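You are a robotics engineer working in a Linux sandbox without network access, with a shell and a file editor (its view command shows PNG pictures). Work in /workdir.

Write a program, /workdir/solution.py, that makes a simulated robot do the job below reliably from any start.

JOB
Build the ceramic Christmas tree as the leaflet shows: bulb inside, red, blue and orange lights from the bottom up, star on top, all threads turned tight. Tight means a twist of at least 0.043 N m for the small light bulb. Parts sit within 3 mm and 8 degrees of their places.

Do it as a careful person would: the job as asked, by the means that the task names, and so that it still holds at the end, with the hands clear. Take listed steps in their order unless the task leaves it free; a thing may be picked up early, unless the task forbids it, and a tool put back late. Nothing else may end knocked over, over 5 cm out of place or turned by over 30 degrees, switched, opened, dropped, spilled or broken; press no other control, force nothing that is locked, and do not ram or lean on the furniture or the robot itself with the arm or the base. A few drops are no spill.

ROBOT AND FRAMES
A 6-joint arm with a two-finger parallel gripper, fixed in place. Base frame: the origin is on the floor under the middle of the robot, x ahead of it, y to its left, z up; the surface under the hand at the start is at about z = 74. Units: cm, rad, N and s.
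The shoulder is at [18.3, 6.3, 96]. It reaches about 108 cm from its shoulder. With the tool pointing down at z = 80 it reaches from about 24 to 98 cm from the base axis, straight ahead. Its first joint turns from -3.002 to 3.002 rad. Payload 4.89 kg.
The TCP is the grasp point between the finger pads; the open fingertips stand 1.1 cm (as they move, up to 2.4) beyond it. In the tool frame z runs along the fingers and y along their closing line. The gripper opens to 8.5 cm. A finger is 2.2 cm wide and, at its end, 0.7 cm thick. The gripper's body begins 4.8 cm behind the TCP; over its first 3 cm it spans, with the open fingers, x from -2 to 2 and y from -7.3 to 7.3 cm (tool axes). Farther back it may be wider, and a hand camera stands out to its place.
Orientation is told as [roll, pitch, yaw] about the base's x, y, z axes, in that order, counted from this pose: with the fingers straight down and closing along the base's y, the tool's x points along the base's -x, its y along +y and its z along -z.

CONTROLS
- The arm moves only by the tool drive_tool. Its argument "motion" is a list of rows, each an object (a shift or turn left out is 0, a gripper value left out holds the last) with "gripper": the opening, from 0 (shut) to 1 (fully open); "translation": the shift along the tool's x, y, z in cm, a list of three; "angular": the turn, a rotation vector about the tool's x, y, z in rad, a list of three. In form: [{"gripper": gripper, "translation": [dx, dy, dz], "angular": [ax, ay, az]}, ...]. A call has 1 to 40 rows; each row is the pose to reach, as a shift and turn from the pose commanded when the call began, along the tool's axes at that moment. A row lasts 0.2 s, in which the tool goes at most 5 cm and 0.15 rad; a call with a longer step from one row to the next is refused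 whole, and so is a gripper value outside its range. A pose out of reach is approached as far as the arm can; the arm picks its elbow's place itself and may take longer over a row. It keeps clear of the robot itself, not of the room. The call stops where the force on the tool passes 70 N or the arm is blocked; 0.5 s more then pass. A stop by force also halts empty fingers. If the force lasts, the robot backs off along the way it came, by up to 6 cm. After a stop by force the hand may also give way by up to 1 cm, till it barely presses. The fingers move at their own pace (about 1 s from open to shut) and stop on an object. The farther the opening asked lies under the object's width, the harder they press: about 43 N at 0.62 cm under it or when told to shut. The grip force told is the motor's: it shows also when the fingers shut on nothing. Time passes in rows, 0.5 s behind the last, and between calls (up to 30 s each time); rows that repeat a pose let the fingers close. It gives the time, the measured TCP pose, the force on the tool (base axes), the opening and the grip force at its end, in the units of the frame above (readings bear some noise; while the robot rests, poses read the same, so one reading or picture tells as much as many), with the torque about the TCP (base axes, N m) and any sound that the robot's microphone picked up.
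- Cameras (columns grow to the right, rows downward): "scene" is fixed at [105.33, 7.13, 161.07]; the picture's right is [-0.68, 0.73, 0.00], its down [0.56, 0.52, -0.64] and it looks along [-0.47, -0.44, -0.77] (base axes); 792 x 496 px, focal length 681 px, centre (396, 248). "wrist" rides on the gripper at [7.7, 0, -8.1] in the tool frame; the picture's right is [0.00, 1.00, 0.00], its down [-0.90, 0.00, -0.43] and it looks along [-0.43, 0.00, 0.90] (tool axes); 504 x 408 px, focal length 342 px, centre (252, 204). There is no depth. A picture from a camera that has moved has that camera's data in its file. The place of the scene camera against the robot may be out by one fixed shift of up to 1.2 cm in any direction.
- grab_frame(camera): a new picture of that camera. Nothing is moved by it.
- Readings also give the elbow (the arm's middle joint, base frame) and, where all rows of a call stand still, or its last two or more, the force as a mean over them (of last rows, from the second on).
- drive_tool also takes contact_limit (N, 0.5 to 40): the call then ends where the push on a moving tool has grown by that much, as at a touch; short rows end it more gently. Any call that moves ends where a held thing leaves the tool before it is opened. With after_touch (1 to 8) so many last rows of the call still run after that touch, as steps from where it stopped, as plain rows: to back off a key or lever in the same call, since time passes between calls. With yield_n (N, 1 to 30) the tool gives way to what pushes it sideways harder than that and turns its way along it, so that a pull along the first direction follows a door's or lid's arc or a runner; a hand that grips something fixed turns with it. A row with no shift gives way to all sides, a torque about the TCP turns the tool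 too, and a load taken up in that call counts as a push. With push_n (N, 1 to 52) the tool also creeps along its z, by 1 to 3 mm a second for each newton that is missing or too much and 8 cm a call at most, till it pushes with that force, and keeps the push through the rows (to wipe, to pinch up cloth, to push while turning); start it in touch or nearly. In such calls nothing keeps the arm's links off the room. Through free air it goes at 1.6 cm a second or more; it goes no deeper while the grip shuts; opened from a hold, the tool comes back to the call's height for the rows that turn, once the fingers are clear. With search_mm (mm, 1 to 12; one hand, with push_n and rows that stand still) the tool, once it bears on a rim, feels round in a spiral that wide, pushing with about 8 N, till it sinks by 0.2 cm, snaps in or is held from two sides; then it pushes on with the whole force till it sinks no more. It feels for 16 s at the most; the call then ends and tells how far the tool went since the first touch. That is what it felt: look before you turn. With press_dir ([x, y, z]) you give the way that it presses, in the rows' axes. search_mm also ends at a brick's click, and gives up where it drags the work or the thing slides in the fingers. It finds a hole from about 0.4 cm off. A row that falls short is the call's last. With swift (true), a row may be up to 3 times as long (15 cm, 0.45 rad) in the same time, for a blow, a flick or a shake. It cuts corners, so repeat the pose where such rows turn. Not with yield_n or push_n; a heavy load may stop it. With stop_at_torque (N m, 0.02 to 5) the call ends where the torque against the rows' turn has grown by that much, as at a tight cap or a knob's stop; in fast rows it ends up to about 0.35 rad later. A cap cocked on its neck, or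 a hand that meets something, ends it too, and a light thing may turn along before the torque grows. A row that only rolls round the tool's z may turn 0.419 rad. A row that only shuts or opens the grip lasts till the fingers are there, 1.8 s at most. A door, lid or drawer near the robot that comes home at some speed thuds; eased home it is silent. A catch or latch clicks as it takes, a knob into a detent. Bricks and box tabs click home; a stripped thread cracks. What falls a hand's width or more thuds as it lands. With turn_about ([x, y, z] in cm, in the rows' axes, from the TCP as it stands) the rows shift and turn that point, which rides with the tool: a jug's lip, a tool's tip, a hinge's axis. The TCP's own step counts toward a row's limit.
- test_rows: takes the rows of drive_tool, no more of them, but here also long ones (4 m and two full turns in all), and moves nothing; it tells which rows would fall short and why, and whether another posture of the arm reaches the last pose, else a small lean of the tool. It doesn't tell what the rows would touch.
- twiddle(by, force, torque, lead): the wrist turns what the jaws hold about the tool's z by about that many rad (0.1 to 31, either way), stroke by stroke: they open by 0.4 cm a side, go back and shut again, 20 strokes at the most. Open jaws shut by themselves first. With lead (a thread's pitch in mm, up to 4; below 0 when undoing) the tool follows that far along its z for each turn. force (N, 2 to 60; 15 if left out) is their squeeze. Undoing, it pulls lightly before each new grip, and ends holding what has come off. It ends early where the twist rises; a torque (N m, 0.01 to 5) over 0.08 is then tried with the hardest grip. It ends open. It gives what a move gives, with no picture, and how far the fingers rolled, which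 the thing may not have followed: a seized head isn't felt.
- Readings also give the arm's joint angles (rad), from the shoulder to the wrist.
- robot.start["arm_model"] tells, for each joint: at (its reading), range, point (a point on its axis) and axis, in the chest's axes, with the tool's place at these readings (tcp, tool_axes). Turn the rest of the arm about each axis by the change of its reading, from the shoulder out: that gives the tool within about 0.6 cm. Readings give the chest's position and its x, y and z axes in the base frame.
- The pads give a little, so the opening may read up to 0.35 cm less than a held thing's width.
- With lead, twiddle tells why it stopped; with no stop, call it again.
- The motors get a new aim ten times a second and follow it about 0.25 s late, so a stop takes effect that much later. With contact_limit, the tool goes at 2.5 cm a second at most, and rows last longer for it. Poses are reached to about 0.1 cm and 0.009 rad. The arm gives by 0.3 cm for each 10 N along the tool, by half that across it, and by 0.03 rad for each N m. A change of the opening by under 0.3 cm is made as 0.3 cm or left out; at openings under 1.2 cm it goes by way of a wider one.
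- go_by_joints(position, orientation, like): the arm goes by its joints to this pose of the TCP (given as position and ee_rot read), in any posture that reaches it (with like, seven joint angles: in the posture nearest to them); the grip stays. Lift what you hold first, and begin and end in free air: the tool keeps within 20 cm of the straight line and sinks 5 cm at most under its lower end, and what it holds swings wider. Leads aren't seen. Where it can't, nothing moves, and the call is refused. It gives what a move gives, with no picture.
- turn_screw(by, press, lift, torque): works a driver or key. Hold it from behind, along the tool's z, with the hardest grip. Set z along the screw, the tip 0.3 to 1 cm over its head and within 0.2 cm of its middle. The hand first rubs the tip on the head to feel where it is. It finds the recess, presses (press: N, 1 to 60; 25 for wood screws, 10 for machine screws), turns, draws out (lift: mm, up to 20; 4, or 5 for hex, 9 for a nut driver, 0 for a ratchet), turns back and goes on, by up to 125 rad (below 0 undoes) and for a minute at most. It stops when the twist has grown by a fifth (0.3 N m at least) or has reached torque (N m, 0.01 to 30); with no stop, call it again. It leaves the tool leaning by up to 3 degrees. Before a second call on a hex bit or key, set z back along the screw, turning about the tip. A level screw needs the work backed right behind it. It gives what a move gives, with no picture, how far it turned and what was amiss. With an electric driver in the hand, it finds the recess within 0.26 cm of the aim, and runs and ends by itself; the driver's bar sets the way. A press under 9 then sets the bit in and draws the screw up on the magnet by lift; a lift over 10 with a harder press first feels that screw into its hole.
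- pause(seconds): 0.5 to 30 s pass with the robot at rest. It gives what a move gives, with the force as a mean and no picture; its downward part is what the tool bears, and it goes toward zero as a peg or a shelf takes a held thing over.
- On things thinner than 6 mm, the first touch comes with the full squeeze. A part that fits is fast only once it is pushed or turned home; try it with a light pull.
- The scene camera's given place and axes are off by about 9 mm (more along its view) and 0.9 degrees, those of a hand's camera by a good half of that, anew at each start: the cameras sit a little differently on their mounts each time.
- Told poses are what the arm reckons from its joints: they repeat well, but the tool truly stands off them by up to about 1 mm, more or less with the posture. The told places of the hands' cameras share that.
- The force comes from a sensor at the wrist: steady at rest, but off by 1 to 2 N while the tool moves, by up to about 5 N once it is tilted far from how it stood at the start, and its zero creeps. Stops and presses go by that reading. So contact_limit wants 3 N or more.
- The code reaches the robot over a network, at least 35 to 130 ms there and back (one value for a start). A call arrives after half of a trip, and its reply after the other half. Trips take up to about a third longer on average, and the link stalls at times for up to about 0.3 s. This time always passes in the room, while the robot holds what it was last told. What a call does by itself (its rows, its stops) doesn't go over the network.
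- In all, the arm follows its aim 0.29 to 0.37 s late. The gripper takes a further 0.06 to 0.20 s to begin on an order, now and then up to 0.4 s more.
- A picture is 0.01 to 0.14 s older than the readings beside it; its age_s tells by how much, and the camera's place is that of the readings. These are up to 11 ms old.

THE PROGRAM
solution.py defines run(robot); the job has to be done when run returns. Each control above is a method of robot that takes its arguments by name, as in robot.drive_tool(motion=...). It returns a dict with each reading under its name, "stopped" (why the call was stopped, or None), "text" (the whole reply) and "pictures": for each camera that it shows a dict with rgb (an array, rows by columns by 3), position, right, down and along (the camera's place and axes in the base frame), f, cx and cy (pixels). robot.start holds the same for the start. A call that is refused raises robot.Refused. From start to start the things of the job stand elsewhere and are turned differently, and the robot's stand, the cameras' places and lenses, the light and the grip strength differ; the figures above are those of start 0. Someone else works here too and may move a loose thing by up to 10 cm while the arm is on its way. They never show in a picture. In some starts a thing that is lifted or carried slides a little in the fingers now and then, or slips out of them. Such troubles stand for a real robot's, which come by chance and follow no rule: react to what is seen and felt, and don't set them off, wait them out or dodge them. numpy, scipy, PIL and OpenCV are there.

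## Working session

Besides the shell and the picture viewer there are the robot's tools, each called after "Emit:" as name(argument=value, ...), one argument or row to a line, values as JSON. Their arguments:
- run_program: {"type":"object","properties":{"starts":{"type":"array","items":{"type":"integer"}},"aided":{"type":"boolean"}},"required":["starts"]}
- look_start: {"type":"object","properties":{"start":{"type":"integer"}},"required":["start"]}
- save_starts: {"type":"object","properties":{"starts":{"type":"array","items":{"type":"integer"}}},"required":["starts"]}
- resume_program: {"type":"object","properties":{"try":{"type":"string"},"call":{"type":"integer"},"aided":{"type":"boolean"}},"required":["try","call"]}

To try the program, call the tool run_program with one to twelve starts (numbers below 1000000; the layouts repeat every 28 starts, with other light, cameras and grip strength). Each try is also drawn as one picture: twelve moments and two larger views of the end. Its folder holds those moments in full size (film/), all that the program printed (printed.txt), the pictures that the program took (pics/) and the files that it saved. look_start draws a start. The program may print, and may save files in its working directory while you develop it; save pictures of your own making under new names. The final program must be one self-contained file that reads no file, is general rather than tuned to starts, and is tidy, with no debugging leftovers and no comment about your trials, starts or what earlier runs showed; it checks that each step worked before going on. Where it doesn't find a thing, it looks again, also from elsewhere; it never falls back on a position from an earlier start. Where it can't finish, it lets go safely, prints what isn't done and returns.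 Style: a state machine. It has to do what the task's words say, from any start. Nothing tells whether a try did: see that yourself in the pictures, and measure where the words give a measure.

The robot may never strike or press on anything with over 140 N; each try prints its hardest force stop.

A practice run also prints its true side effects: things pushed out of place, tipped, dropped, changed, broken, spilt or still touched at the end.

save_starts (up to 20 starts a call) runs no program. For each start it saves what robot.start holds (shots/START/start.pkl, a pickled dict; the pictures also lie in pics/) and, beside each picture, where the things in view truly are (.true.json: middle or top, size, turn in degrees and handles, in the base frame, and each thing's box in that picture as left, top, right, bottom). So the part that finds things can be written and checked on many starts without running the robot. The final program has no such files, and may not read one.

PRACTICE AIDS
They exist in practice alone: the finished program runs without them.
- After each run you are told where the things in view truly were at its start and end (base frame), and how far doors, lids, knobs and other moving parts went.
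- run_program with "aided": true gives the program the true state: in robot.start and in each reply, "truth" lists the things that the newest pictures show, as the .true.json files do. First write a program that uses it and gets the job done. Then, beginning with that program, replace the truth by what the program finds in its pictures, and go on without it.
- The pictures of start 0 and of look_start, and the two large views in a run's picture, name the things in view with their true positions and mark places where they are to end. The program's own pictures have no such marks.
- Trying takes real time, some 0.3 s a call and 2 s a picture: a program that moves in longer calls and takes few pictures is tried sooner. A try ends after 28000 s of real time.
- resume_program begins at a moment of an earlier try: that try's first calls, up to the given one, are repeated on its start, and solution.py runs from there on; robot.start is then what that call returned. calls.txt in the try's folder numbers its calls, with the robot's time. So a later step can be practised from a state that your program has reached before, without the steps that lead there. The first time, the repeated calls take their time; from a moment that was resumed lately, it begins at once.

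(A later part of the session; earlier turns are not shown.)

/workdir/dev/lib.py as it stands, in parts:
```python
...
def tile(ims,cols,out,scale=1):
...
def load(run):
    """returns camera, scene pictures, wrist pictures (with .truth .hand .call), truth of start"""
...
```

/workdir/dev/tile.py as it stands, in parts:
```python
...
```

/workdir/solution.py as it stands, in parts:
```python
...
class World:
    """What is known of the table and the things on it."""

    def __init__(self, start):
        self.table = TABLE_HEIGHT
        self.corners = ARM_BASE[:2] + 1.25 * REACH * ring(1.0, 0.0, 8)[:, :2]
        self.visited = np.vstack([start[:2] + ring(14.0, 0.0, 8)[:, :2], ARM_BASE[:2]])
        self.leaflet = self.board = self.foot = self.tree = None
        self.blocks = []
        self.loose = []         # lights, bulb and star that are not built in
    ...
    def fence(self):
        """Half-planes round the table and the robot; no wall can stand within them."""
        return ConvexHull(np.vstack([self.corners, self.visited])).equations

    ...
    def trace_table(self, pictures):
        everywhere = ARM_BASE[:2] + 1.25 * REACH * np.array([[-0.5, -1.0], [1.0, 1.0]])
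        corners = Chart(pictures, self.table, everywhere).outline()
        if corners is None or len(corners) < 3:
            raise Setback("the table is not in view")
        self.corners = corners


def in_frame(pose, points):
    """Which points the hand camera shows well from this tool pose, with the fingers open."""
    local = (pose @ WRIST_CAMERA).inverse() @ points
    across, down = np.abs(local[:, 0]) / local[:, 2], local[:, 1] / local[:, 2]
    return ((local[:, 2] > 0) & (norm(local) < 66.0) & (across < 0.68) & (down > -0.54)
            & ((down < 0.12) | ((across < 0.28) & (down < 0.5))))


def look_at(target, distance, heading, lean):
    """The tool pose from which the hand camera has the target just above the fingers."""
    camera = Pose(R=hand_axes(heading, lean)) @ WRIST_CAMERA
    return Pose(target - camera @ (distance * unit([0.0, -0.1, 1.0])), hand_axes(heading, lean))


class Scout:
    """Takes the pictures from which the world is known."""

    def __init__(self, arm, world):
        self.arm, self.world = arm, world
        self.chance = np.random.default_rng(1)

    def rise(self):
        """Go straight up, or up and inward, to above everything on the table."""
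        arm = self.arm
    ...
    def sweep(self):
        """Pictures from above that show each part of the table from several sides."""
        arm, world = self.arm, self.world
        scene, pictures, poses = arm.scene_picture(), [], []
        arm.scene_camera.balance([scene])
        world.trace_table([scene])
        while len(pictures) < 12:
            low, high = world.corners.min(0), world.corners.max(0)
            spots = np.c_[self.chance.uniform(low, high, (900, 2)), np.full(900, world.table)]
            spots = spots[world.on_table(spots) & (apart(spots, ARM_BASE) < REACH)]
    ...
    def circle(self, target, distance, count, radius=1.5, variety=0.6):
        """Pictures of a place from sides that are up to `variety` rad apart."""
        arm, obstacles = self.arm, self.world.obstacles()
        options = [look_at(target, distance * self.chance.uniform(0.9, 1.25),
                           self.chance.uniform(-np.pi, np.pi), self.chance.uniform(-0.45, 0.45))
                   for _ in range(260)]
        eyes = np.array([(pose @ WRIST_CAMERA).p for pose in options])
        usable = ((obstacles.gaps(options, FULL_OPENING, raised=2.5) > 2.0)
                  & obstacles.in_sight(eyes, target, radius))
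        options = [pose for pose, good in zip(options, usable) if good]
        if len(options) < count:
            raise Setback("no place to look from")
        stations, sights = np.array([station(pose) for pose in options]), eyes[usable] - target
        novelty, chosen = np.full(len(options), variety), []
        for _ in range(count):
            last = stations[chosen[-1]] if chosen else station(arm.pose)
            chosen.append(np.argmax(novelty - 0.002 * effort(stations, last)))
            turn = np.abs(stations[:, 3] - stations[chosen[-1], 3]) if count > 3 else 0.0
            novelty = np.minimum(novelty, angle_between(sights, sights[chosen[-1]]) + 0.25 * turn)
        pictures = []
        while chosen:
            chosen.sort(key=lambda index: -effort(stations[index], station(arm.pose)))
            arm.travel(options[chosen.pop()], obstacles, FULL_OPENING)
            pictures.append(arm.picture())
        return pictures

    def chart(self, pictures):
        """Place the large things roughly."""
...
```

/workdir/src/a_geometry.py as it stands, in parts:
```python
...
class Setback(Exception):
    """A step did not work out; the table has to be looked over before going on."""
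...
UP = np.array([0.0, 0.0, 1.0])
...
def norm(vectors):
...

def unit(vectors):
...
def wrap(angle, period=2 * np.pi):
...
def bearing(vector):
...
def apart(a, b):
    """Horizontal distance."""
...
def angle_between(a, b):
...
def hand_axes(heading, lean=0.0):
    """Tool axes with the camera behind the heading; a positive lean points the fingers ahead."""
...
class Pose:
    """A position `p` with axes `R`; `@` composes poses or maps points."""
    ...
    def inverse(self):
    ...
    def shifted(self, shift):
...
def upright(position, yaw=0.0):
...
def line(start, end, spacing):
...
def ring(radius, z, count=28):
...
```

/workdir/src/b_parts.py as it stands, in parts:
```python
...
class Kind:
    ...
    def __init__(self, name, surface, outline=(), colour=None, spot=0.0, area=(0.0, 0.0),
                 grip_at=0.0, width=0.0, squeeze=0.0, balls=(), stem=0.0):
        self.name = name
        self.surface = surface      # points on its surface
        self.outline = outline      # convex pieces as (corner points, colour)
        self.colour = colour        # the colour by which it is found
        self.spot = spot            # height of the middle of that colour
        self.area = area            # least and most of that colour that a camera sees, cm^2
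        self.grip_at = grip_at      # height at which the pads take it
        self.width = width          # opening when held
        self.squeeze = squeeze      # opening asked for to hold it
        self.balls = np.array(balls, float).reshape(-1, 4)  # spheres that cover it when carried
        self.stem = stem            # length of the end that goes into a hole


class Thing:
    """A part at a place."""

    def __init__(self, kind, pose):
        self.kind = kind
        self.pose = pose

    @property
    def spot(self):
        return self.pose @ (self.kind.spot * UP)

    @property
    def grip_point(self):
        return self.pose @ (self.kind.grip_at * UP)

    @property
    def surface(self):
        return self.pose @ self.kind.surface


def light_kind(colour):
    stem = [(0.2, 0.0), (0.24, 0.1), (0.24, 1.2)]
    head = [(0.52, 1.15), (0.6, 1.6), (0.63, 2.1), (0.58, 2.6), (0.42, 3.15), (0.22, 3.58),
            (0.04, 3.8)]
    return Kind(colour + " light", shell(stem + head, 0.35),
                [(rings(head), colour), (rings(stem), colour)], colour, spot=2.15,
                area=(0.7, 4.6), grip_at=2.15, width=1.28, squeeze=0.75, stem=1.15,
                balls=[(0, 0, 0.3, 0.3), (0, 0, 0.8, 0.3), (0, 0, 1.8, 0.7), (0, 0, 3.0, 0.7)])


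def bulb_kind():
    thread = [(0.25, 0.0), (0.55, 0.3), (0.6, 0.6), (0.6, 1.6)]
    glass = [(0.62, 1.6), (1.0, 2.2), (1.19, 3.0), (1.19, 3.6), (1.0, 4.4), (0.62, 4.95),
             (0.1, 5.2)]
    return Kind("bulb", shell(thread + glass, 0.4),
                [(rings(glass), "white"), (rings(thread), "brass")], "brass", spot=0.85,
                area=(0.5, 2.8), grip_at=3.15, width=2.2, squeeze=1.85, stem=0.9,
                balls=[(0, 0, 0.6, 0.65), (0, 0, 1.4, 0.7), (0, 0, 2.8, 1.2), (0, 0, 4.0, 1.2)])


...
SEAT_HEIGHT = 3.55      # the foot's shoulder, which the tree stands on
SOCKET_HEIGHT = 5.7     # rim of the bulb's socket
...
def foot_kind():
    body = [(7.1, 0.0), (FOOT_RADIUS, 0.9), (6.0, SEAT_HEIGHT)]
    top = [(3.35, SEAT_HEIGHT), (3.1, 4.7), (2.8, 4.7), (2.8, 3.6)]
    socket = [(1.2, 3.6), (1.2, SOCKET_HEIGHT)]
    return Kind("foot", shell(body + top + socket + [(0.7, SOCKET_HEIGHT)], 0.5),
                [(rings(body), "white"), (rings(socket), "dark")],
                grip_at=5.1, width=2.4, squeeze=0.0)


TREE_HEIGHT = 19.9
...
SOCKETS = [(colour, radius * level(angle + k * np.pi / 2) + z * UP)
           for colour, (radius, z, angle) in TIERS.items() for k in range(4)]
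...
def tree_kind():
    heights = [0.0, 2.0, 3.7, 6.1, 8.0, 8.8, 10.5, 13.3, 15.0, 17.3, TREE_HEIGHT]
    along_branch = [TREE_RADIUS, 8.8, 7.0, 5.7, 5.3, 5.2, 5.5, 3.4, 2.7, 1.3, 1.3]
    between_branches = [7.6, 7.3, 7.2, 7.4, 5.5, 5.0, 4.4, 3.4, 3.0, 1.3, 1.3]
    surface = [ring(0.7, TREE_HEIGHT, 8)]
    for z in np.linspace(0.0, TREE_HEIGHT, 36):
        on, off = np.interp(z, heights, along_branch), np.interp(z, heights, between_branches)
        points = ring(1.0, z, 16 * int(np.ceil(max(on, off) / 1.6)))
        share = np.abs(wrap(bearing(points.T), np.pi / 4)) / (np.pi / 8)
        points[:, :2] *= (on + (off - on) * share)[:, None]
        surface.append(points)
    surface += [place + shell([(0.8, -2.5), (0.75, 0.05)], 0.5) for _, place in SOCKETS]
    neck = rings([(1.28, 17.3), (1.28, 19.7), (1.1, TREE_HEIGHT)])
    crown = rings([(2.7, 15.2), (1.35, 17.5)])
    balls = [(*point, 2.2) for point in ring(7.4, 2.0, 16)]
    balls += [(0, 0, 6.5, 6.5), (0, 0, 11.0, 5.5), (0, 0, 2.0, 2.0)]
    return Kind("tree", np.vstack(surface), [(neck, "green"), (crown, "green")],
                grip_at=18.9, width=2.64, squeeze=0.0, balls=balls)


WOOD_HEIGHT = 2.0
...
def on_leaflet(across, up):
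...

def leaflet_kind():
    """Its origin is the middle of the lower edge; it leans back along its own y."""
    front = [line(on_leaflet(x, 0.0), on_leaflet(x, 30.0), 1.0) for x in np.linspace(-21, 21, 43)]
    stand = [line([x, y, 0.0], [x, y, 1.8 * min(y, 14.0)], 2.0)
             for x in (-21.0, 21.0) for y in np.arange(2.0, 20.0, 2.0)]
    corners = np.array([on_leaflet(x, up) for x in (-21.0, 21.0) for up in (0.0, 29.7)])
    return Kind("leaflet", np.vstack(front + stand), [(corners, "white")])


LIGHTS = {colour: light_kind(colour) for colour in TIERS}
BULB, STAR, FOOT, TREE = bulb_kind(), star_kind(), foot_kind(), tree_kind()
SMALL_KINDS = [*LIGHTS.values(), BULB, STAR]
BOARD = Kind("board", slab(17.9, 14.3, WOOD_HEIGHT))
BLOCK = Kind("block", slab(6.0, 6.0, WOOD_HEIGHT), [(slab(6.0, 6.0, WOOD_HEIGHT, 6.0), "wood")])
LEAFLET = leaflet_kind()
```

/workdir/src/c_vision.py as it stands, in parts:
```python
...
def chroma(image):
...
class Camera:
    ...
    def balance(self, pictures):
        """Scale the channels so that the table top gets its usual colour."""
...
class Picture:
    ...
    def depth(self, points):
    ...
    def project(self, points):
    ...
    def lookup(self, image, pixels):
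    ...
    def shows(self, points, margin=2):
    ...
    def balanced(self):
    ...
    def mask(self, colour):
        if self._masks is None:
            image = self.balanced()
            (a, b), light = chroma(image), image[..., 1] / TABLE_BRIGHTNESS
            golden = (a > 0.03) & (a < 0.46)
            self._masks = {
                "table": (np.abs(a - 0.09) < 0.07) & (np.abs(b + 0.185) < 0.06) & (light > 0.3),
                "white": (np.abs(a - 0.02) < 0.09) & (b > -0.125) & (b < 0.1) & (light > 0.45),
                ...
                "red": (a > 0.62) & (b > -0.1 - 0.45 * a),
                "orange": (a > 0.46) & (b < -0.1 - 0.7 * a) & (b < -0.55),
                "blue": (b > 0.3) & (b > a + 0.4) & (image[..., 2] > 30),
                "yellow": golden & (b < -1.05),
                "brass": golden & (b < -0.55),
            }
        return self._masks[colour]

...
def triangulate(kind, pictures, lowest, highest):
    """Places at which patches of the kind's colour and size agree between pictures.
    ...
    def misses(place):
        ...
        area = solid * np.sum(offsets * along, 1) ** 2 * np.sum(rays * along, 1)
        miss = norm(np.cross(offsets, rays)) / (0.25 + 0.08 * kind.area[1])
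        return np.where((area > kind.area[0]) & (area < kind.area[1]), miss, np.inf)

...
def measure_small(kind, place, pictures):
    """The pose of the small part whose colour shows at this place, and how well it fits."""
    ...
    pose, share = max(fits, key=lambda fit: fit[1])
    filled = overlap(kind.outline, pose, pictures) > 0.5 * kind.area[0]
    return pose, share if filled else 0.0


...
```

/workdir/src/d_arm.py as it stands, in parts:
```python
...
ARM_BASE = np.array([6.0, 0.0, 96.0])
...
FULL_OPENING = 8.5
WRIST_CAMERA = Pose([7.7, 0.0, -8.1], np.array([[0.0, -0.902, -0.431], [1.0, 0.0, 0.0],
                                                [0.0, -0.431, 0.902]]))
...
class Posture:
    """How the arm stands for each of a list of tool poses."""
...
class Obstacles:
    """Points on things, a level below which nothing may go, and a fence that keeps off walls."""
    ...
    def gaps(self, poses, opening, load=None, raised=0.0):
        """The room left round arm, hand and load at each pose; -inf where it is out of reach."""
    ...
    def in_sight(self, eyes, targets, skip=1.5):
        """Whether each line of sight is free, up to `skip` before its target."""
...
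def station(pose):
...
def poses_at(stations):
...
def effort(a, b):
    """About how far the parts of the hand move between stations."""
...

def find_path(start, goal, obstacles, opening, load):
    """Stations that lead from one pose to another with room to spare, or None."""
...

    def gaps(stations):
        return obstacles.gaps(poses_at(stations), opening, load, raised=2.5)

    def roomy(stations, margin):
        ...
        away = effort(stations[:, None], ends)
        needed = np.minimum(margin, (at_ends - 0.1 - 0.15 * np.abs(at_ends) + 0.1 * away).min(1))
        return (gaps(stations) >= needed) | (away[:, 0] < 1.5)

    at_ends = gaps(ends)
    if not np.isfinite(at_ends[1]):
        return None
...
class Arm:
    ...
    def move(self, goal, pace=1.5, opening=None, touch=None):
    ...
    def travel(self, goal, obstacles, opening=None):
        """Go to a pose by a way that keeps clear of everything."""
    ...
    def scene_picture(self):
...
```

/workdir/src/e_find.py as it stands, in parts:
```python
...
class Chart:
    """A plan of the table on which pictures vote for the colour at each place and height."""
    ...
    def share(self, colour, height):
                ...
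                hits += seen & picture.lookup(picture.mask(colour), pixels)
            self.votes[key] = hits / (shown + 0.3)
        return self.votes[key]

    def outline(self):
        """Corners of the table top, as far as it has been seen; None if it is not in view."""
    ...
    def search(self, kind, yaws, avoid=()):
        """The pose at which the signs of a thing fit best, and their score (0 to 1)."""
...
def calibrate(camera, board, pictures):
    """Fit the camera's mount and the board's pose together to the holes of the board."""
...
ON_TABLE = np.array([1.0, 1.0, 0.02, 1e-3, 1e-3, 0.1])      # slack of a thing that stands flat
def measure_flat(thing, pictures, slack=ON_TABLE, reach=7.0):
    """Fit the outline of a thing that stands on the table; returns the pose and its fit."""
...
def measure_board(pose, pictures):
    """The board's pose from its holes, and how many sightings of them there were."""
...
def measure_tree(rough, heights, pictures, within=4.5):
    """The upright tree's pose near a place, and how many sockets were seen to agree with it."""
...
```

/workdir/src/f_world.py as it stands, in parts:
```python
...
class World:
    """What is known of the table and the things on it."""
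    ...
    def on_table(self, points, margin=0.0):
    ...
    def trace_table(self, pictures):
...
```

View /workdir/tmp/a.png

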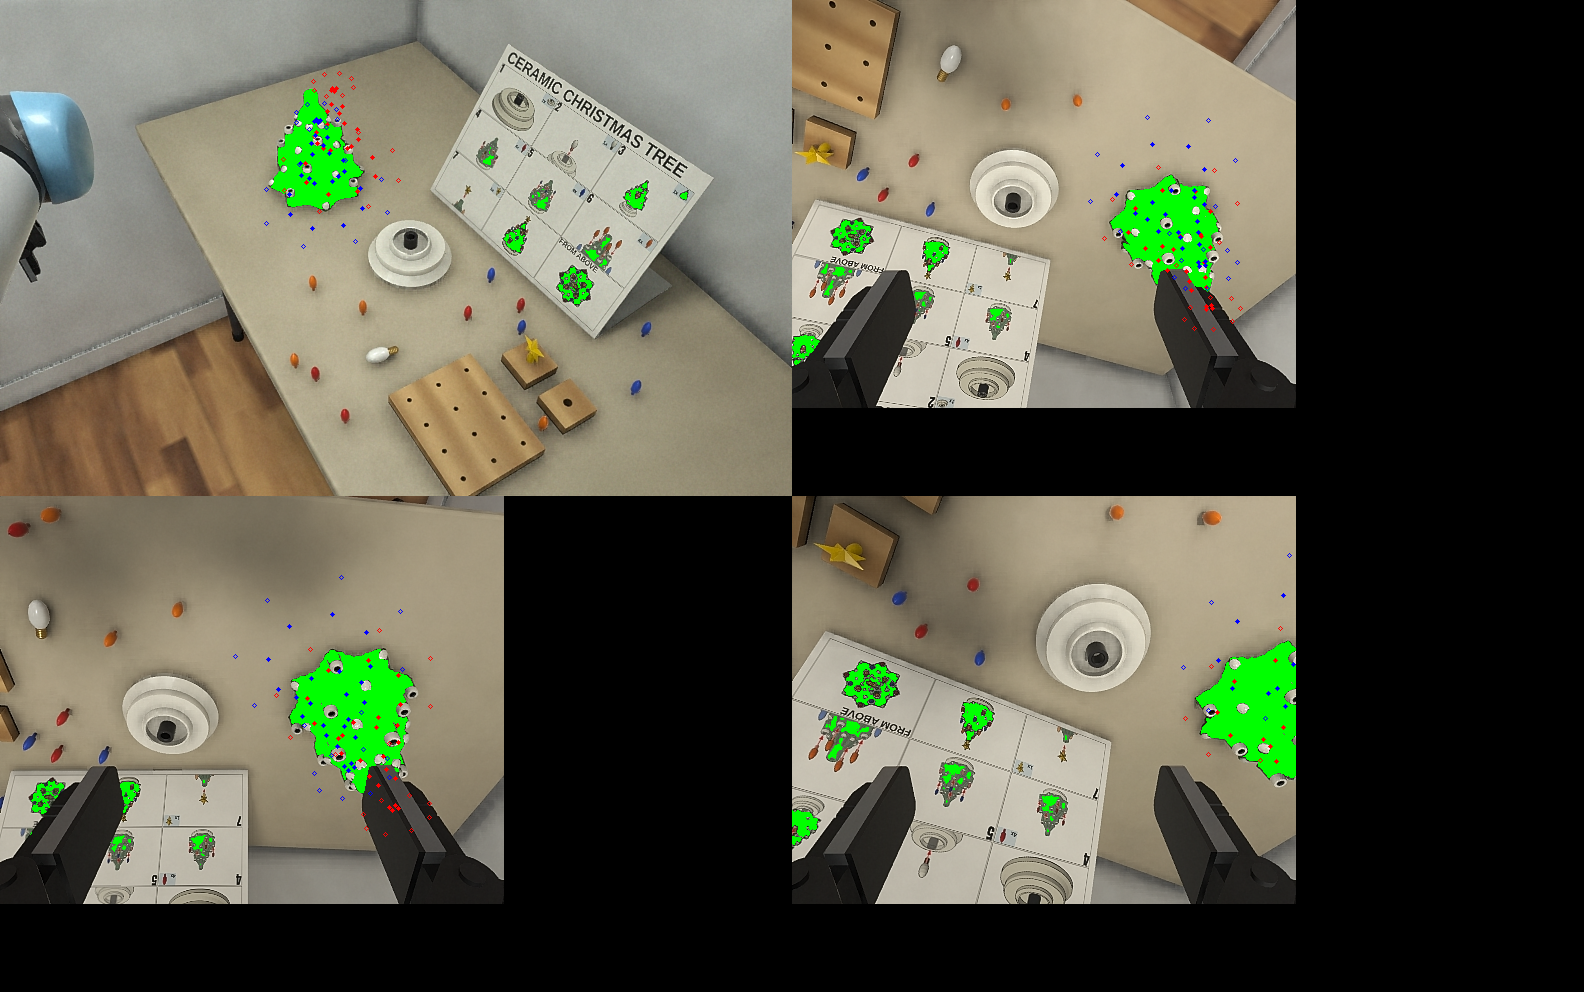

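```bash
cd /workdir/dev && cat > t5.py <<'E'
from lib import *
NAME={'red light':'red peg light','blue light':'blue peg light','orange light':'orange peg light','bulb':'small light bulb','star':'tree star'}
MID={'bulb':2.6,'star':3.35}
for run in sys.argv[1:]:
    cam,S,W,T=load(run); n=int(open(f'/workdir/runs/{run}/printed.txt').read().split('sweep ')[1].split()[0])
    w=World(np.zeros(3)); w.trace_table(S+W[:n]); ch=Chart(W[:n],74,w.corners); b,_=ch.search(BOARD,np.arange(0,np.pi,.06))
    b,ok=calibrate(cam,b,W[n:n+7]); table=b.p[2]; t=time.time(); errs=[]; shs=[]
    for kind in SMALL_KINDS:
        tt=[x for x in T if x['name']==NAME[kind.name]]; got=set()
        for place,views in triangulate(kind,W[:n+7],table+.1,table+6):
            if not w.on_table(place): continue
            pose,share=measure_small(kind,place,views); c=pose@[0,0,MID.get(kind.name,1.9)]
            k=int(np.argmin([norm(c-x['centre']) for x in tt])); e=c-tt[k]['centre']
            if norm(e)>1.5: print('   false',kind.name,place,len(views),'%.2f'%share); continue
            if k in got: print('   dup',kind.name,place,len(views),'%.2f'%share)
            got.add(k); errs.append(e); shs.append(share)
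            if norm(e)>.25 or share<.6 or abs(np.degrees(pose.tilt)-tt[k]['tilt'])>6 or tt[k]['tilt']: print('  ',kind.name,e,'views',len(views),'share %.2f tilt %.0f/%d'%(share,np.degrees(pose.tilt),tt[k]['tilt']))
            if kind is STAR: print('   star yaw err %.1f'%np.degrees(wrap(pose.yaw-np.radians(tt[k]['yaw']),np.pi)))
        if len(got)<len(tt): print('   MISSED',kind.name,[x['centre'] for k,x in enumerate(tt) if k not in got])
    print(run,'mean',np.mean(errs,0),'sd',np.std(errs,0),'share %.2f'%np.median(shs),'t %.1f'%(time.time()-t))
E
python t5.py 010_start0 010_start8 011_start{2,4,10,17,18,21,23,25}
```

```text
   blue light [-0.14  0.05  0.01] views 13 share 0.98 tilt 92/90
   orange light [ 0.09  0.25 -0.09] views 6 share 0.97 tilt 2/0
   false bulb [ 36.51 -57.89  75.82] 6 0.00
   bulb [-0.04  0.17 -0.08] views 4 share 0.92 tilt 92/90
   false bulb [ 40.63 -51.14  76.68] 2 0.00
   star yaw err -0.5
010_start0 mean [-0.05  0.14 -0.02] sd [0.08 0.06 0.04] share 0.98 t 2.8
   red light [-0.17 -0.06  0.05] views 10 share 0.94 tilt 89/90
   blue light [-0.14  0.05 -0.  ] views 8 share 0.97 tilt 91/90
   false bulb [ 36.29 -58.25  75.82] 3 0.00
   bulb [-0.09 -0.02  0.04] views 3 share 0.90 tilt 91/90
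   star yaw err 0.0
010_start8 mean [-0.14 -0.05 -0.  ] sd [0.04 0.04 0.04] share 0.98 t 2.6
   red light [ 0.02  0.06 -0.08] views 15 share 0.94 tilt 4/2
   false bulb [ 36.54 -57.97  75.87] 9 0.00
   bulb [-0.06  0.01  0.  ] views 5 share 0.82 tilt 94/90
   star yaw err -0.4
011_start2 mean [-0.02  0.07 -0.01] sd [0.05 0.06 0.05] share 0.98 t 1.7
   bulb [-0.03  0.11 -0.04] views 9 share 0.76 tilt 93/90
   false bulb [ 31.37 -68.1   75.97] 7 0.00
   false bulb [ 73.02 -79.33  79.01] 2 0.37
   star yaw err -1.7
011_start4 mean [-0.1   0.    0.07] sd [0.03 0.04 0.05] share 1.00 t 1.9
   blue light [-0.05  0.03  0.04] views 14 share 0.91 tilt 2/4
   dup orange light [ 20.84 -62.1   76.53] 11 0.98
   false bulb [ 26.45 -67.97  75.91] 5 0.00
   bulb [-0.1  -0.03 -0.18] views 2 share 0.93 tilt 90/90
   star yaw err 1.3
011_start10 mean [-0.06  0.01  0.03] sd [0.05 0.05 0.06] share 0.97 t 1.8
   false bulb [ 41.53 -58.    76.05] 8 0.00
   false bulb [ 50.06 -52.27  78.24] 2 0.00
   bulb [-0.09 -0.08  0.04] views 2 share 0.88 tilt 90/90
   star yaw err -0.9
011_start17 mean [0.01 0.   0.12] sd [0.04 0.05 0.03] share 1.00 t 2.0
   blue light [ 0.11 -0.02  0.13] views 5 share 0.96 tilt 7/0
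   orange light [0.11 0.04 0.01] views 5 share 0.00 tilt 2/0
   bulb [0.07 0.16 0.12] views 9 share 0.94 tilt 93/90
   false bulb [ 36.52 -63.02  75.96] 7 0.00
   star yaw err -0.0
011_start18 mean [0.07 0.04 0.09] sd [0.04 0.04 0.04] share 0.97 t 2.0
   blue light [0.14 0.13 0.01] views 6 share 0.98 tilt 9/0
   orange light [ 0.06  0.14 -0.01] views 5 share 0.00 tilt 4/0
   bulb [ 0.14  0.1  -0.05] views 5 share 0.83 tilt 92/90
   false bulb [ 36.55 -57.85  75.82] 3 0.00
   star yaw err 0.0
011_start21 mean [ 0.08  0.11 -0.03] sd [0.05 0.03 0.04] share 0.98 t 1.8
   false bulb [ 41.45 -63.07  75.95] 7 0.00
   bulb [-0.14  0.06  0.13] views 3 share 1.00 tilt 91/90
   star yaw err 0.3
011_start23 mean [-0.06 -0.04  0.07] sd [0.04 0.04 0.05] share 0.99 t 2.0
   blue light [ 0.02 -0.05  0.01] views 4 share 1.00 tilt 6/0
   false bulb [ 68.01 -48.43  76.  ] 7 0.00
   bulb [ 0.1  -0.08 -0.02] views 4 share 0.87 tilt 90/90
   star yaw err -0.7
011_start25 mean [0.02 0.02 0.04] sd [0.04 0.06 0.04] share 0.98 t 1.7
```

```bash
cd /workdir/dev && cat > t6.py <<'E'
from lib import *
ims=[]
for run in ['011_start18','011_start21','011_start10','011_start17']:
    cam,S,W,T=load(run); n=int(open(f'/workdir/runs/{run}/printed.txt').read().split('sweep ')[1].split()[0])
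    w=World(np.zeros(3)); w.trace_table(S+W[:n]); ch=Chart(W[:n],74,w.corners); b,_=ch.search(BOARD,np.arange(0,np.pi,.06)); calibrate(cam,b,W[n:n+7])
    for name,col in (('orange peg light','orange'),('small light bulb','brass')):
        row=[];vals=[]
        for t in [t for t in T if t['name']==name]:
            for P in W:
                c=np.array(t['centre'])
                if not P.shows(c,20): continue
                u=P.project(c+[0,0,.25]).round().astype(int); r=int(3*P.focal/P.depth(c))
                M=np.float32([[32/r,0,32-u[0]*32/r],[0,32/r,32-u[1]*32/r]])
                im=np.clip(P.balanced(),0,255).astype(np.uint8); m=im.copy(); m[P.mask(col)]=[0,255,0]
                if col=='brass': m[P.mask('white')]=[255,0,255]
                row.append(np.vstack([cv2.warpAffine(im,M,(64,64)),cv2.warpAffine(m,M,(64,64))]))
                a,bb=chroma(P.balanced()); vals.append([a[u[1],u[0]],bb[u[1],u[0]]])
        if col=='orange': print(run,np.percentile(vals,[2,10,50,90],axis=0).T); row=row[::2]
        row=row[:26]; ims+=row+[np.zeros((128,64,3),np.uint8)]*(26-len(row))
tile(ims,26,'/workdir/tmp/a.png',1.1)
E
python t6.py
```

```text
011_start18 [[ 0.34  0.66  0.68  0.71]
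 [-1.37 -1.19 -1.03 -0.94]]
011_start21 [[ 0.62  0.64  0.68  0.71]
 [-1.24 -1.17 -1.01 -0.84]]
011_start10 [[ 0.63  0.65  0.68  0.71]
 [-1.31 -1.23 -1.02 -0.85]]
011_start17 [[ 0.65  0.67  0.69  0.71]
 [-1.22 -1.14 -1.02 -0.95]]
```

View /workdir/tmp/a.png

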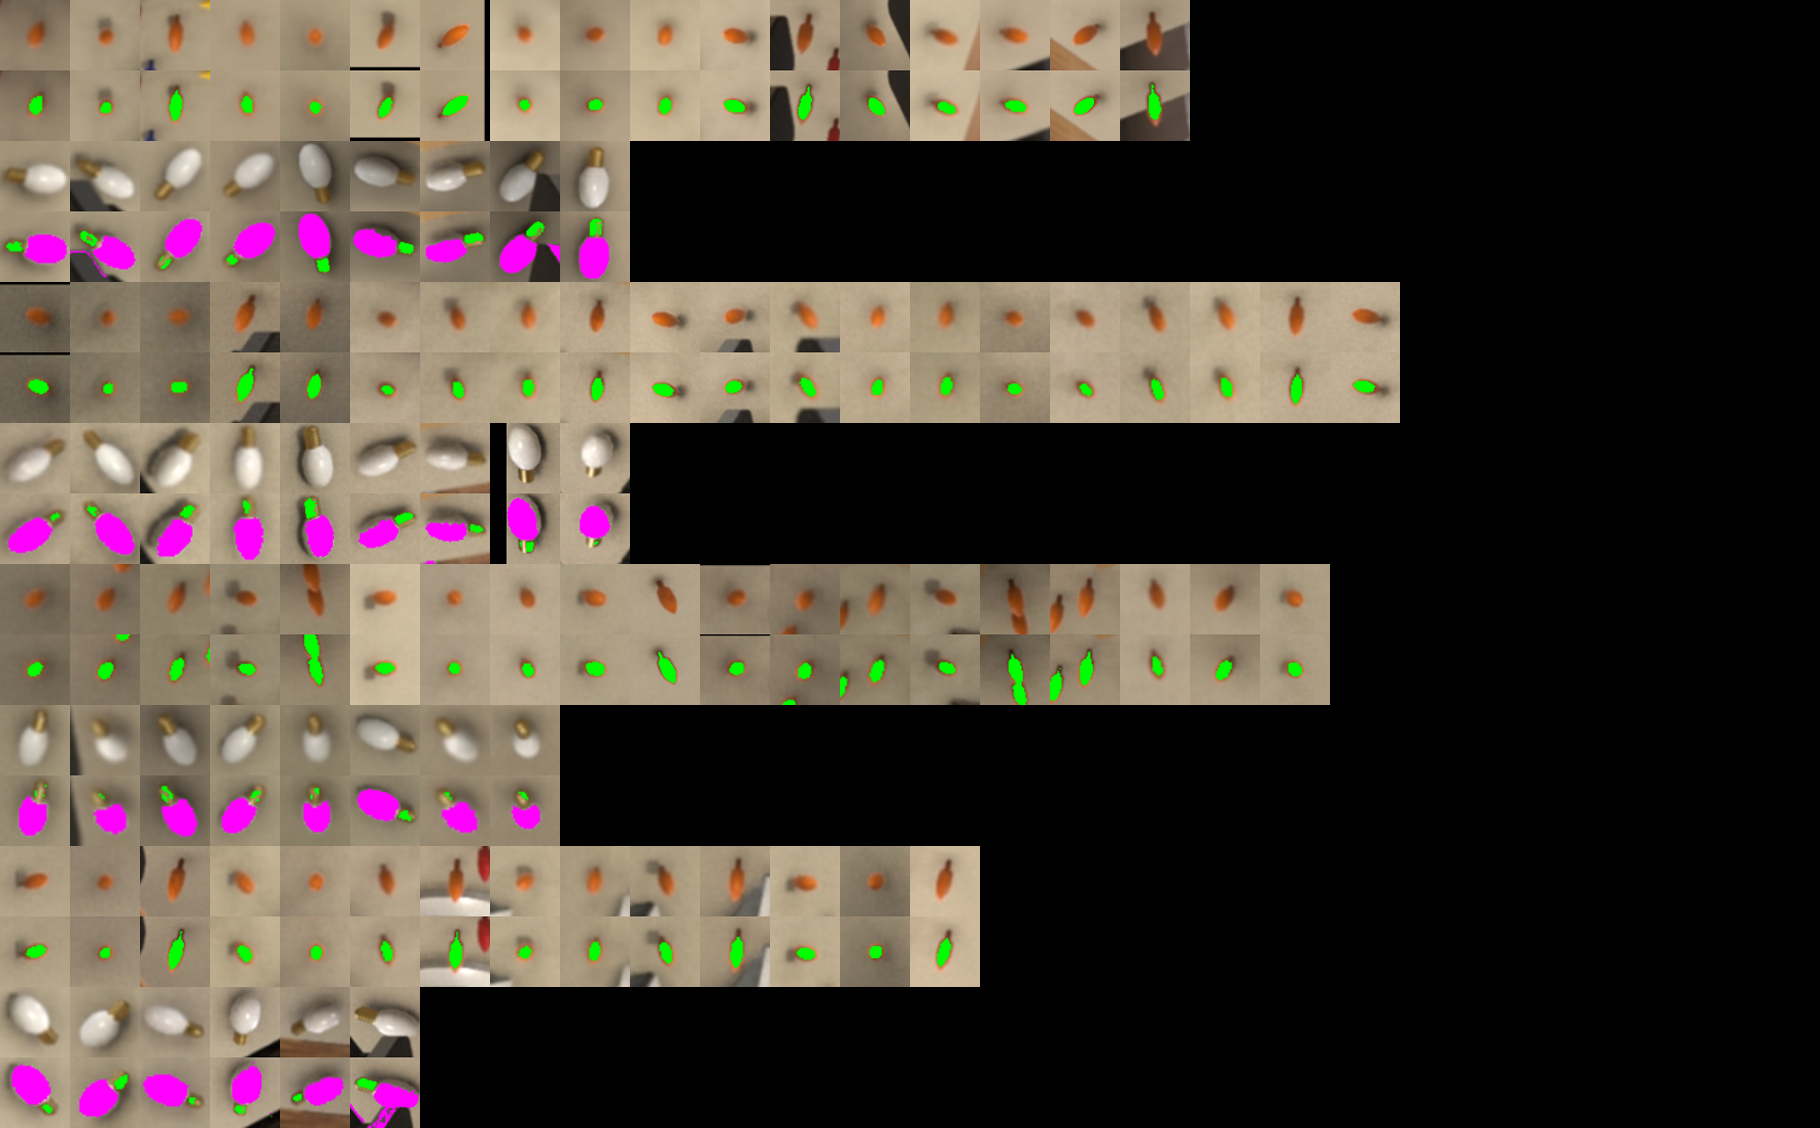

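```bash
cd /workdir && python - <<'E'
p='src/b_parts.py'; s=open(p).read()
s=s.replace('''                 grip_at=0.0, width=0.0, squeeze=0.0, balls=(), stem=0.0):''','''                 grip_at=0.0, room=2.0, width=0.0, squeeze=0.0, balls=(), stem=0.0, weight=0.0):''')
s=s.replace('''        self.width = width   ''','''        self.room = room            # how far below that the pads may reach
        self.width = width   ''')
s=s.replace('''goes into a hole
''','''goes into a hole
        self.weight = weight
''')
s=s.replace('''    @property
    def surface(self):
        return self.pose @ self.kind.surface
''','''    @property
    def surface(self):
        return self.pose @ self.kind.surface

    @property
    def lies(self):
        return self.pose.tilt > 0.9
''')
s=s.replace("area=(0.7, 4.6), grip_at=2.15, width=1.28","area=(0.5, 4.6), grip_at=2.15, room=0.75, width=1.28")
s=s.replace('''"brass")], "brass", spot=0.85,
                area=(0.5, 2.8), grip_at''','''"brass")], "white", spot=3.3,
                area=(2.5, 10.0), grip_at''')
s=s.replace("grip_at=5.1, width=2.4, squeeze=0.0)","grip_at=5.1, room=0.7, width=2.4, weight=8.5,\n                balls=[(*point, 1.4) for radius in (2.0, 4.0, 6.0) for point in ring(radius, 1.4, 18)])")
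s=s.replace("grip_at=18.9, width=2.64, squeeze=0.0, balls=balls)","grip_at=18.9, width=2.64, balls=balls, weight=5.8)")
open(p,'w').write(s)

p='src/c_vision.py'; s=open(p).read()
s=s.replace('"orange": (a > 0.46) &','"orange": (a > 0.43) &').replace('"brass": golden & (b < -0.55)','"brass": golden & (b < -0.42)')
s=s.replace("pose, pictures) > 0.5 * kind.area[0]","pose, pictures) > 0.3 * kind.area[0]")
s=s.replace("(0.25 + 0.08 * kind.area[1])","(0.3 + 0.06 * kind.area[1])")
open(p,'w').write(s)

p='src/d_arm.py'; s=open(p).read()
s=s.replace('''        return obstacles.gaps(poses_at(stations), opening, load, raised=2.5)
''','''        return obstacles.gaps(poses_at(stations), opening, load, raised)
''')
s=s.replace('''        needed = np.minimum(margin, (at_ends - 0.1 - 0.15 * np.abs(at_ends) + 0.1 * away).min(1))
        return (gaps(stations) >= needed) | (away[:, 0] < 1.5)

    at_ends = gaps(ends)
''','''        needed = np.minimum(at_ends + 0.5 * away, 0.85 * np.maximum(at_ends, 0) + 0.1 * away) - 0.1
        return (gaps(stations) >= np.minimum(needed.min(1), margin)) | (away[:, 0] < 1.5)

    bare = Obstacles(ARM_BASE[None], obstacles.floor, obstacles.fence)
    raised = np.clip(bare.gaps([start, goal], opening, load).min() - 0.5, 0.0, 2.5)
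    at_ends = gaps(ends)
''')
open(p,'w').write(s)

p='src/e_find.py'; s=open(p).read()
s=s.replace("self.votes[key] = hits / (shown + 0.3)","self.votes[key] = (hits + 0.1) / (shown + 0.4)")
open(p,'w').write(s)
E
cat > src/f_world.py <<'E'
# ---------------------------------------------------------------------------------------------
# What stands where
# ---------------------------------------------------------------------------------------------

TABLE_HEIGHT = 74.0     # a first guess; it is measured on the board
TALLEST = 30.0          # nothing on the table is taller
REACH = 110.0
TOP = len(SOCKETS)      # the star's place, numbered after the sockets


def seat(tree, place):
    """The kind of part that belongs at a numbered place on the tree, and its pose there."""
    if place == TOP:
        return Thing(STAR, tree @ Pose((TREE_HEIGHT - STAR.stem) * UP))
    colour, socket = SOCKETS[place]
    return Thing(LIGHTS[colour], tree @ Pose(socket - LIGHTS[colour].stem * UP))


class World:
    """What is known of the table and the things on it."""

    def __init__(self, start):
        self.table = TABLE_HEIGHT
        self.corners = None     # of the table top
        self.visited = np.vstack([start[:2] + ring(14.0, 0.0, 8)[:, :2], ARM_BASE[:2]])
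        self.leaflet = self.board = self.foot = self.tree = None
        self.blocks = []
        self.loose = []         # lights, bulb and star that are not built in
        self.bulb = None        # the bulb, once it is in its socket
        self.bulb_tight = False
        self.fitted = set()     # the places on the tree that have their part

    @property
    def tree_on_foot(self):
        return self.tree is not None and self.tree.pose.p[2] > self.table + SEAT_HEIGHT / 2

    def things(self):
        things = [self.leaflet, self.board, self.foot, self.tree, self.bulb]
        if self.tree is not None:
            things += [seat(self.tree.pose, place) for place in self.fitted]
        return [thing for thing in things + self.blocks + self.loose if thing is not None]

    def remove(self, thing):
        self.loose = [other for other in self.loose if other is not thing]
        self.foot, self.tree, self.bulb = (None if other is thing else other
                                           for other in (self.foot, self.tree, self.bulb))

    def fence(self):
        """Half-planes round the table and the robot; no wall can stand within them."""
        return ConvexHull(np.vstack([self.corners, self.visited])).equations

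    def obstacles(self, without=(), extra=()):
        things = [thing for thing in self.things() if thing not in without] + list(extra)
        return Obstacles(np.vstack([thing.surface for thing in things]), self.table, self.fence())

    def headroom(self):
        """Obstacles for as long as the places of the things are not known."""
        return Obstacles(ARM_BASE[None], self.table + TALLEST - 2.5, self.fence())

    def on_table(self, points, margin=0.0):
        sides = ConvexHull(self.corners).equations
        return (np.asarray(points)[..., :2] @ sides[:, :2].T + sides[:, 2]).max(-1) < -margin

    def free_spots(self, radius, without=()):
        """Points of the table top that have this much free room round them."""
        spots = np.stack(np.meshgrid(*map(np.arange, self.corners.min(0), self.corners.max(0),
                                          (1.5, 1.5)), [self.table]), -1).reshape(-1, 3)
        taken = np.vstack([thing.surface for thing in self.things() if thing not in without])
        free = cKDTree(taken[:, :2]).query(spots[:, :2])[0] > radius
        return spots[free & self.on_table(spots, radius + 1.0)]

    def trace_table(self, pictures):
        everywhere = ARM_BASE[:2] + 1.25 * REACH * np.array([[-0.5, -1.0], [1.0, 1.0]])
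        corners = Chart(pictures, self.table, everywhere).outline()
        if corners is None or len(corners) < 3:
            raise Setback("the table is not in view")
        self.corners = corners

    def settled(self, kind, pose):
        """A measured pose, put right by the fact that the part stands or lies on the table."""
        spot = pose @ (kind.spot * UP)
        if pose.tilt < 0.3 and pose.p[2] < self.table + 0.45:
            return upright((spot[0], spot[1], self.table), pose.yaw)
        if kind is STAR and pose.tilt < 0.1:
            return upright(spot - kind.spot * UP, pose.yaw)
        if kind is not STAR and pose.tilt > 1.2 and spot[2] < self.table + kind.width:
            return pose.shifted((self.table + kind.width / 2 - spot[2]) * UP)
        return pose

    def find_loose(self, pictures, kinds=SMALL_KINDS):
        """The small parts that two or more of the pictures show on or just over the table."""
        found, sheet = [], cKDTree(self.leaflet.pose @ LEAFLET_FACE)
        for kind in kinds:
            for place, views in triangulate(kind, pictures, self.table, self.table + 7.0):
                if (not self.on_table(place) or sheet.query(place)[0] < 0.9
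                        or any(norm(place - other.spot) < 1.1 for other in found)):
                    continue
                pose, share = measure_small(kind, place, views)
                if share > 0.55:
                    found.append(Thing(kind, self.settled(kind, pose)))
        return found


def in_frame(pose, points):
    """Which points the hand camera shows well from this tool pose, with the fingers open."""
    local = (pose @ WRIST_CAMERA).inverse() @ points
    across, down = np.abs(local[:, 0]) / local[:, 2], local[:, 1] / local[:, 2]
    return ((local[:, 2] > 0) & (norm(local) < 66.0) & (across < 0.68) & (down > -0.54)
            & ((down < 0.12) | ((across < 0.28) & (down < 0.5))))


def look_at(target, distance, heading, lean):
    """The tool pose from which the hand camera has the target just above the fingers."""
    camera = Pose(R=hand_axes(heading, lean)) @ WRIST_CAMERA
    return Pose(target - camera @ (distance * unit([0.0, -0.1, 1.0])), hand_axes(heading, lean))


class Scout:
    """Takes the pictures from which the world is known."""

    def __init__(self, arm, world):
        self.arm, self.world = arm, world
        self.chance = np.random.default_rng(1)      # so that each new look is from elsewhere
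        self.calibrated = False

    def rise(self):
        """Go up, and inward if the reach asks for it, to above everything on the table."""
        arm, world = self.arm, self.world
        rise = world.table + TALLEST + 5.0 - arm.pose.p[2]
        if rise < 0.5:
            return
        inward = unit((ARM_BASE - arm.pose.p) * [1.0, 1.0, 0.0])
        axes = arm.aim if world.board is None else hand_axes(bearing(-inward))
        goals = [Pose(arm.pose.p + rise * UP + step * inward, axes) for step in range(0, 40, 2)]
        goal = goals[np.argmax(Posture(goals).spare > 1.0)]
        if world.board is None or find_path(arm.pose, goal, world.obstacles(), arm.opening) is None:
            arm.move(goal, 2.5)
        else:
            arm.travel(goal, world.obstacles())

    def sweep(self):
        """Pictures from above that show each part of the table from several sides."""
        arm, world = self.arm, self.world
        scene, pictures, poses = arm.scene_picture(), [], []
        arm.scene_camera.balance([scene])
        if world.corners is None:
            world.trace_table([scene])
        while len(pictures) < 12:
            low, high = world.corners.min(0), world.corners.max(0)
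            spots = np.c_[self.chance.uniform(low, high, (900, 2)), np.full(900, world.table)]
            spots = spots[world.on_table(spots) & (apart(spots, ARM_BASE) < REACH)]
            options = [Pose(spot + (TALLEST + self.chance.uniform(4.0, 11.0)) * UP, hand_axes(
                bearing(spot - ARM_BASE) + self.chance.uniform(-2.0, 2.0),
                self.chance.uniform(-0.4, 0.3))) for spot in spots]
            spots[::4, 2] += TREE_HEIGHT
            counts = sum((in_frame(pose, spots) for pose in poses), np.zeros(len(spots), int))
            worth = np.interp(counts, [0, 1, 2, 3], [1.0, 1.0, 0.5, 0.0]) / len(spots)
            obstacles, here = world.headroom(), station(arm.pose)
            options = [pose for pose, gap in zip(options, obstacles.gaps(options, FULL_OPENING))
                       if gap > 2.9 and all(apart((pose @ WRIST_CAMERA).p, picture.pose.p) > 14.0
                                            for picture in pictures)]
            gains = [worth @ in_frame(pose, spots) for pose in options]
            if not options or max(gains) < 0.035:
                break
            pose = max(zip(options, gains), key=lambda option: option[1] * (
                1.0 - 0.003 * effort(station(option[0]), here)))[0]
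            arm.travel(pose, obstacles, FULL_OPENING)
            poses.append(pose)
            pictures.append(arm.picture())
            if not self.calibrated:
                arm.camera.balance(pictures)
                world.trace_table([scene] + pictures)
        return scene, pictures

    def circle(self, target, distance, count, radius=1.5, variety=0.6, obstacles=None):
        """Pictures of a thing of this radius from sides that are `variety` rad apart."""
        arm, obstacles = self.arm, obstacles or self.world.obstacles()
        ranges = self.chance.uniform(1.0, 1.9, 700)
        options = [look_at(target, distance * factor, self.chance.uniform(-np.pi, np.pi),
                           self.chance.uniform(-0.45, 0.6)) for factor in ranges]
        eyes = np.array([(pose @ WRIST_CAMERA).p for pose in options])
        usable = obstacles.gaps(options, FULL_OPENING, raised=2.5) > 2.0
        usable[usable] = obstacles.in_sight(eyes[usable], target, radius)
        options = [pose for pose, good in zip(options, usable) if good]
        if len(options) < count:
            raise Setback("no place to look from")
        stations, sights = np.array([station(pose) for pose in options]), eyes[usable] - target
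        drawback = 0.4 * ranges[usable] + 0.4 * np.maximum(angle_between(sights, -sights * UP + sights), 0) * 0
        drawback += np.maximum(angle_between(sights, UP) - 0.75, 0.0)
        novelty, chosen = np.full(len(options), variety), []
        for _ in range(count):
            last = stations[chosen[-1]] if chosen else station(arm.pose)
            chosen.append(np.argmax(novelty - drawback - 0.003 * effort(stations, last)))
            turn = np.abs(stations[:, 3] - stations[chosen[-1], 3]) if count > 4 else 0.0
            novelty = np.minimum(novelty, angle_between(sights, sights[chosen[-1]]) + 0.25 * turn)
        pictures = []
        while chosen:
            chosen.sort(key=lambda index: -effort(stations[index], station(arm.pose)))
            arm.travel(options[chosen.pop()], obstacles, FULL_OPENING)
            pictures.append(arm.picture())
        return pictures

    def survey(self):
        """Find everything anew."""
        world = self.world
        self.rise()
        scene, pictures = self.sweep()
        rough = self.find(TREE, Chart([scene] + pictures, world.table, world.corners), [0.0])
        pictures += self.circle(rough.pose.p + 10.0 * UP, 32.0, 2, obstacles=world.headroom())
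        self.find_large(Chart(pictures, world.table, world.corners))
        if not self.calibrated:
            pictures += self.calibrate()
        for thing in [world.leaflet] + world.blocks:
            thing.pose = measure_flat(thing, pictures, 1.5 * ON_TABLE, 9.0)[0]
        world.board.pose = measure_board(world.board.pose, pictures)[0]
        world.loose = world.find_loose(pictures)
        if world.tree_on_foot:
            world.loose = [thing for thing in world.loose if thing.kind is not BULB]
            self.inspect_tree()
        else:
            world.fitted = set()
            self.inspect_foot()

    @staticmethod
    def find(kind, chart, yaws, avoid=()):
        pose, score = chart.search(kind, yaws, avoid)
        if score < (0.3 if kind in (TREE, LEAFLET) else 0.5):
            raise Setback(f"the {kind.name} is not to be seen")
        return Thing(kind, pose)

    def find_large(self, chart):
        world = self.world
        rough = self.find(TREE, chart, [0.0]).pose.p
        views = [picture for picture in chart.pictures if picture.shows(rough + 8.0 * UP)]
        heights = [world.table] + [world.table + SEAT_HEIGHT] * world.bulb_tight
        pose, count = measure_tree(rough, heights, views)
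        if count < 7:
            raise Setback("the tree is not to be seen standing")
        world.tree = Thing(TREE, pose)
        world.leaflet = self.find(LEAFLET, chart, np.arange(0.0, 2 * np.pi, 0.04))
        if not world.tree_on_foot:
            world.foot = self.find(FOOT, chart, [0.0])
        elif apart(world.foot.pose.p, pose.p) > 3.5:
            world.foot.pose = upright((*pose.p[:2], world.table))
        board = self.find(BOARD, chart, np.arange(0.0, np.pi, 0.06))
        world.board, world.blocks = board, []
        avoid = [(board.pose @ [x, 0.0, 0.0], 9.0) for x in (-2.0, 2.0)]
        for _ in range(2):
            pose, score = chart.search(BLOCK, np.arange(0.0, np.pi / 2, 0.13), avoid)
            world.blocks += [Thing(BLOCK, pose)] * int(score > 0.5)
            avoid.append((pose.p, 5.5))

    def calibrate(self):
        """Learn how the hand camera sits, and the height of the table, from the board."""
        world, camera = self.world, self.arm.camera
        unknown = [Thing(STAR, block.pose.shifted(0.8 * UP)) for block in world.blocks]
        pictures = self.circle(world.board.pose @ (WOOD_HEIGHT * UP), 22.0, 7, variety=1.5,
                               obstacles=world.obstacles(extra=unknown))
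        pose, self.calibrated = calibrate(camera, world.board.pose, pictures)
        if not self.calibrated:
            camera.mount = Pose()
            raise Setback("the holes of the board do not fit the pictures")
        for thing in [world.leaflet, world.foot] + world.blocks:
            thing.pose.p[2] = pose.p[2]
        world.board.pose, world.table = pose, pose.p[2]
        return pictures

    def inspect(self, thing):
        """Measure a loose part, and its neighbours, from near by."""
        world, confirmed = self.world, False
        for seen in world.find_loose(self.circle(thing.spot, 17.0, 2, variety=0.55)):
            known = [other for other in world.loose + [world.bulb] if other is not None
                     and other.kind is seen.kind and norm(other.spot - seen.spot) < 1.2]
            if thing in known:
                thing.pose, confirmed = seen.pose, True
            elif not known and seen.kind is not BULB:
                world.loose.append(seen)
        if not confirmed:
            raise Setback(f"the {thing.kind.name} is not where it was")

    def inspect_foot(self):
        """Measure the foot, and see whether the bulb is in its socket."""
        world = self.world
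        pictures = self.circle(world.foot.pose @ (SOCKET_HEIGHT * UP), 20.0, 3, radius=5.5)
        for reach in (14.0, 5.0):
            world.foot.pose, share = measure_flat(world.foot, pictures, reach=reach)
        if share < 0.5:
            raise Setback("the foot is not where it was")
        world.bulb = measure_bulb_in_socket(world.foot.pose, pictures)
        world.bulb_tight &= world.bulb is not None
        if world.bulb is not None:
            world.loose = [thing for thing in world.loose if thing.kind is not BULB]

    def inspect_tree(self):
        """Measure the tree, and see which of its places have their part."""
        world = self.world
        known = world.tree.pose
        pictures = self.circle(known @ (12.0 * UP), 27.0, 4 if world.tree_on_foot else 2,
                               radius=19.0, variety=0.9)
        pose, count = measure_tree(known.p, [known.p[2]], pictures, 1.5)
        if count < 3 * len(pictures):
            raise Setback("the tree is not where it was")
        quarters = np.round(wrap(known.yaw - pose.yaw) / (np.pi / 2))
        world.tree.pose = pose @ upright((0.0, 0.0, 0.0), quarters * np.pi / 2)
        if world.tree_on_foot:
            bare = Obstacles(world.tree.surface, world.table, world.fence())
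            for place in range(TOP + 1):
                part = seat(world.tree.pose, place)
                views = [picture for picture in pictures if picture.shows(part.spot, 20)
                         and bare.in_sight(picture.pose.p, part.spot, 0.7)[0]]
                if views and shows_colour(part, views):
                    world.fitted.add(place)
                elif views:
                    world.fitted.discard(place)


E
cat >> src/e_find.py <<'E'
def shows_colour(part, pictures):
    """Whether most of the pictures have the part's colour at its middle."""
    around = part.spot + ring(0.2, 0.0, 6)
    return np.mean([picture.lookup(picture.mask(part.kind.colour), picture.project(around))
                    for picture in pictures]) > 0.4


def measure_bulb_in_socket(foot, pictures):
    """The bulb that stands in the foot's socket, or None."""
    expected = foot @ Pose((SOCKET_HEIGHT - 1.25) * UP)
    sockets = [foot @ (z * UP) for z in (SOCKET_HEIGHT - 0.2, SOCKET_HEIGHT + 1.0)]
    glass = Thing(BULB, expected)
    top = foot @ ring(0.95, SOCKET_HEIGHT, 12)
    darkness = np.mean([picture.lookup(picture.mask("dark"), picture.project(top))
                        for picture in pictures])
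    if darkness > 0.45 or not shows_colour(glass, pictures):
        return None
    return glass


E
sed -i 's/^        drawback = 0.4 \* ranges\[usable\] + .*/        drawback = 0.4 * ranges[usable]/' src/f_world.py
python - <<'E'
p='/workdir/src/b_parts.py'; s=open(p).read()
s=s.replace('''def leaflet_kind():
    """Its origin is the middle of the lower edge; it leans back along its own y."""
    front = [line(on_leaflet(x, 0.0), on_leaflet(x, 30.0), 1.0) for x in np.linspace(-21, 21, 43)]
''','''LEAFLET_FACE = np.vstack([line(on_leaflet(x, 0.0), on_leaflet(x, 30.0), 0.75)
                          for x in np.linspace(-21.0, 21.0, 57)])


def leaflet_kind():
    """Its origin is the middle of the lower edge; it leans back along its own y."""
''').replace("np.vstack(front + stand)","np.vstack([LEAFLET_FACE] + stand)")
open(p,'w').write(s)
p='/workdir/src/d_arm.py'; s=open(p).read()
s=s.replace("def find_path(start, goal, obstacles, opening, load):","def find_path(start, goal, obstacles, opening, load=None):")
open(p,'w').write(s)
E
ls runs/006_start12/*.png runs/007_start12/*.png runs/008_start12/*.png; python dev/tile.py tmp/a.png 0.62 6 runs/00[678]_start12/p*.png runs/009_start12/p?.png
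```

```text
runs/006_start12/film.png
runs/006_start12/p0.png
runs/006_start12/p1.png
runs/006_start12/p2.png
runs/006_start12/p3.png
runs/006_start12/p4.png
runs/006_start12/p5.png
runs/006_start12/p6.png
runs/006_start12/p7.png
runs/007_start12/film.png
runs/007_start12/q0.png
runs/008_start12/film.png
runs/008_start12/p0.png
runs/008_start12/p1.png
runs/008_start12/p2.png
runs/008_start12/p3.png
runs/008_start12/p4.png
runs/008_start12/p5.png
runs/008_start12/p6.png
runs/008_start12/p7.png
runs/008_start12/p8.png
```

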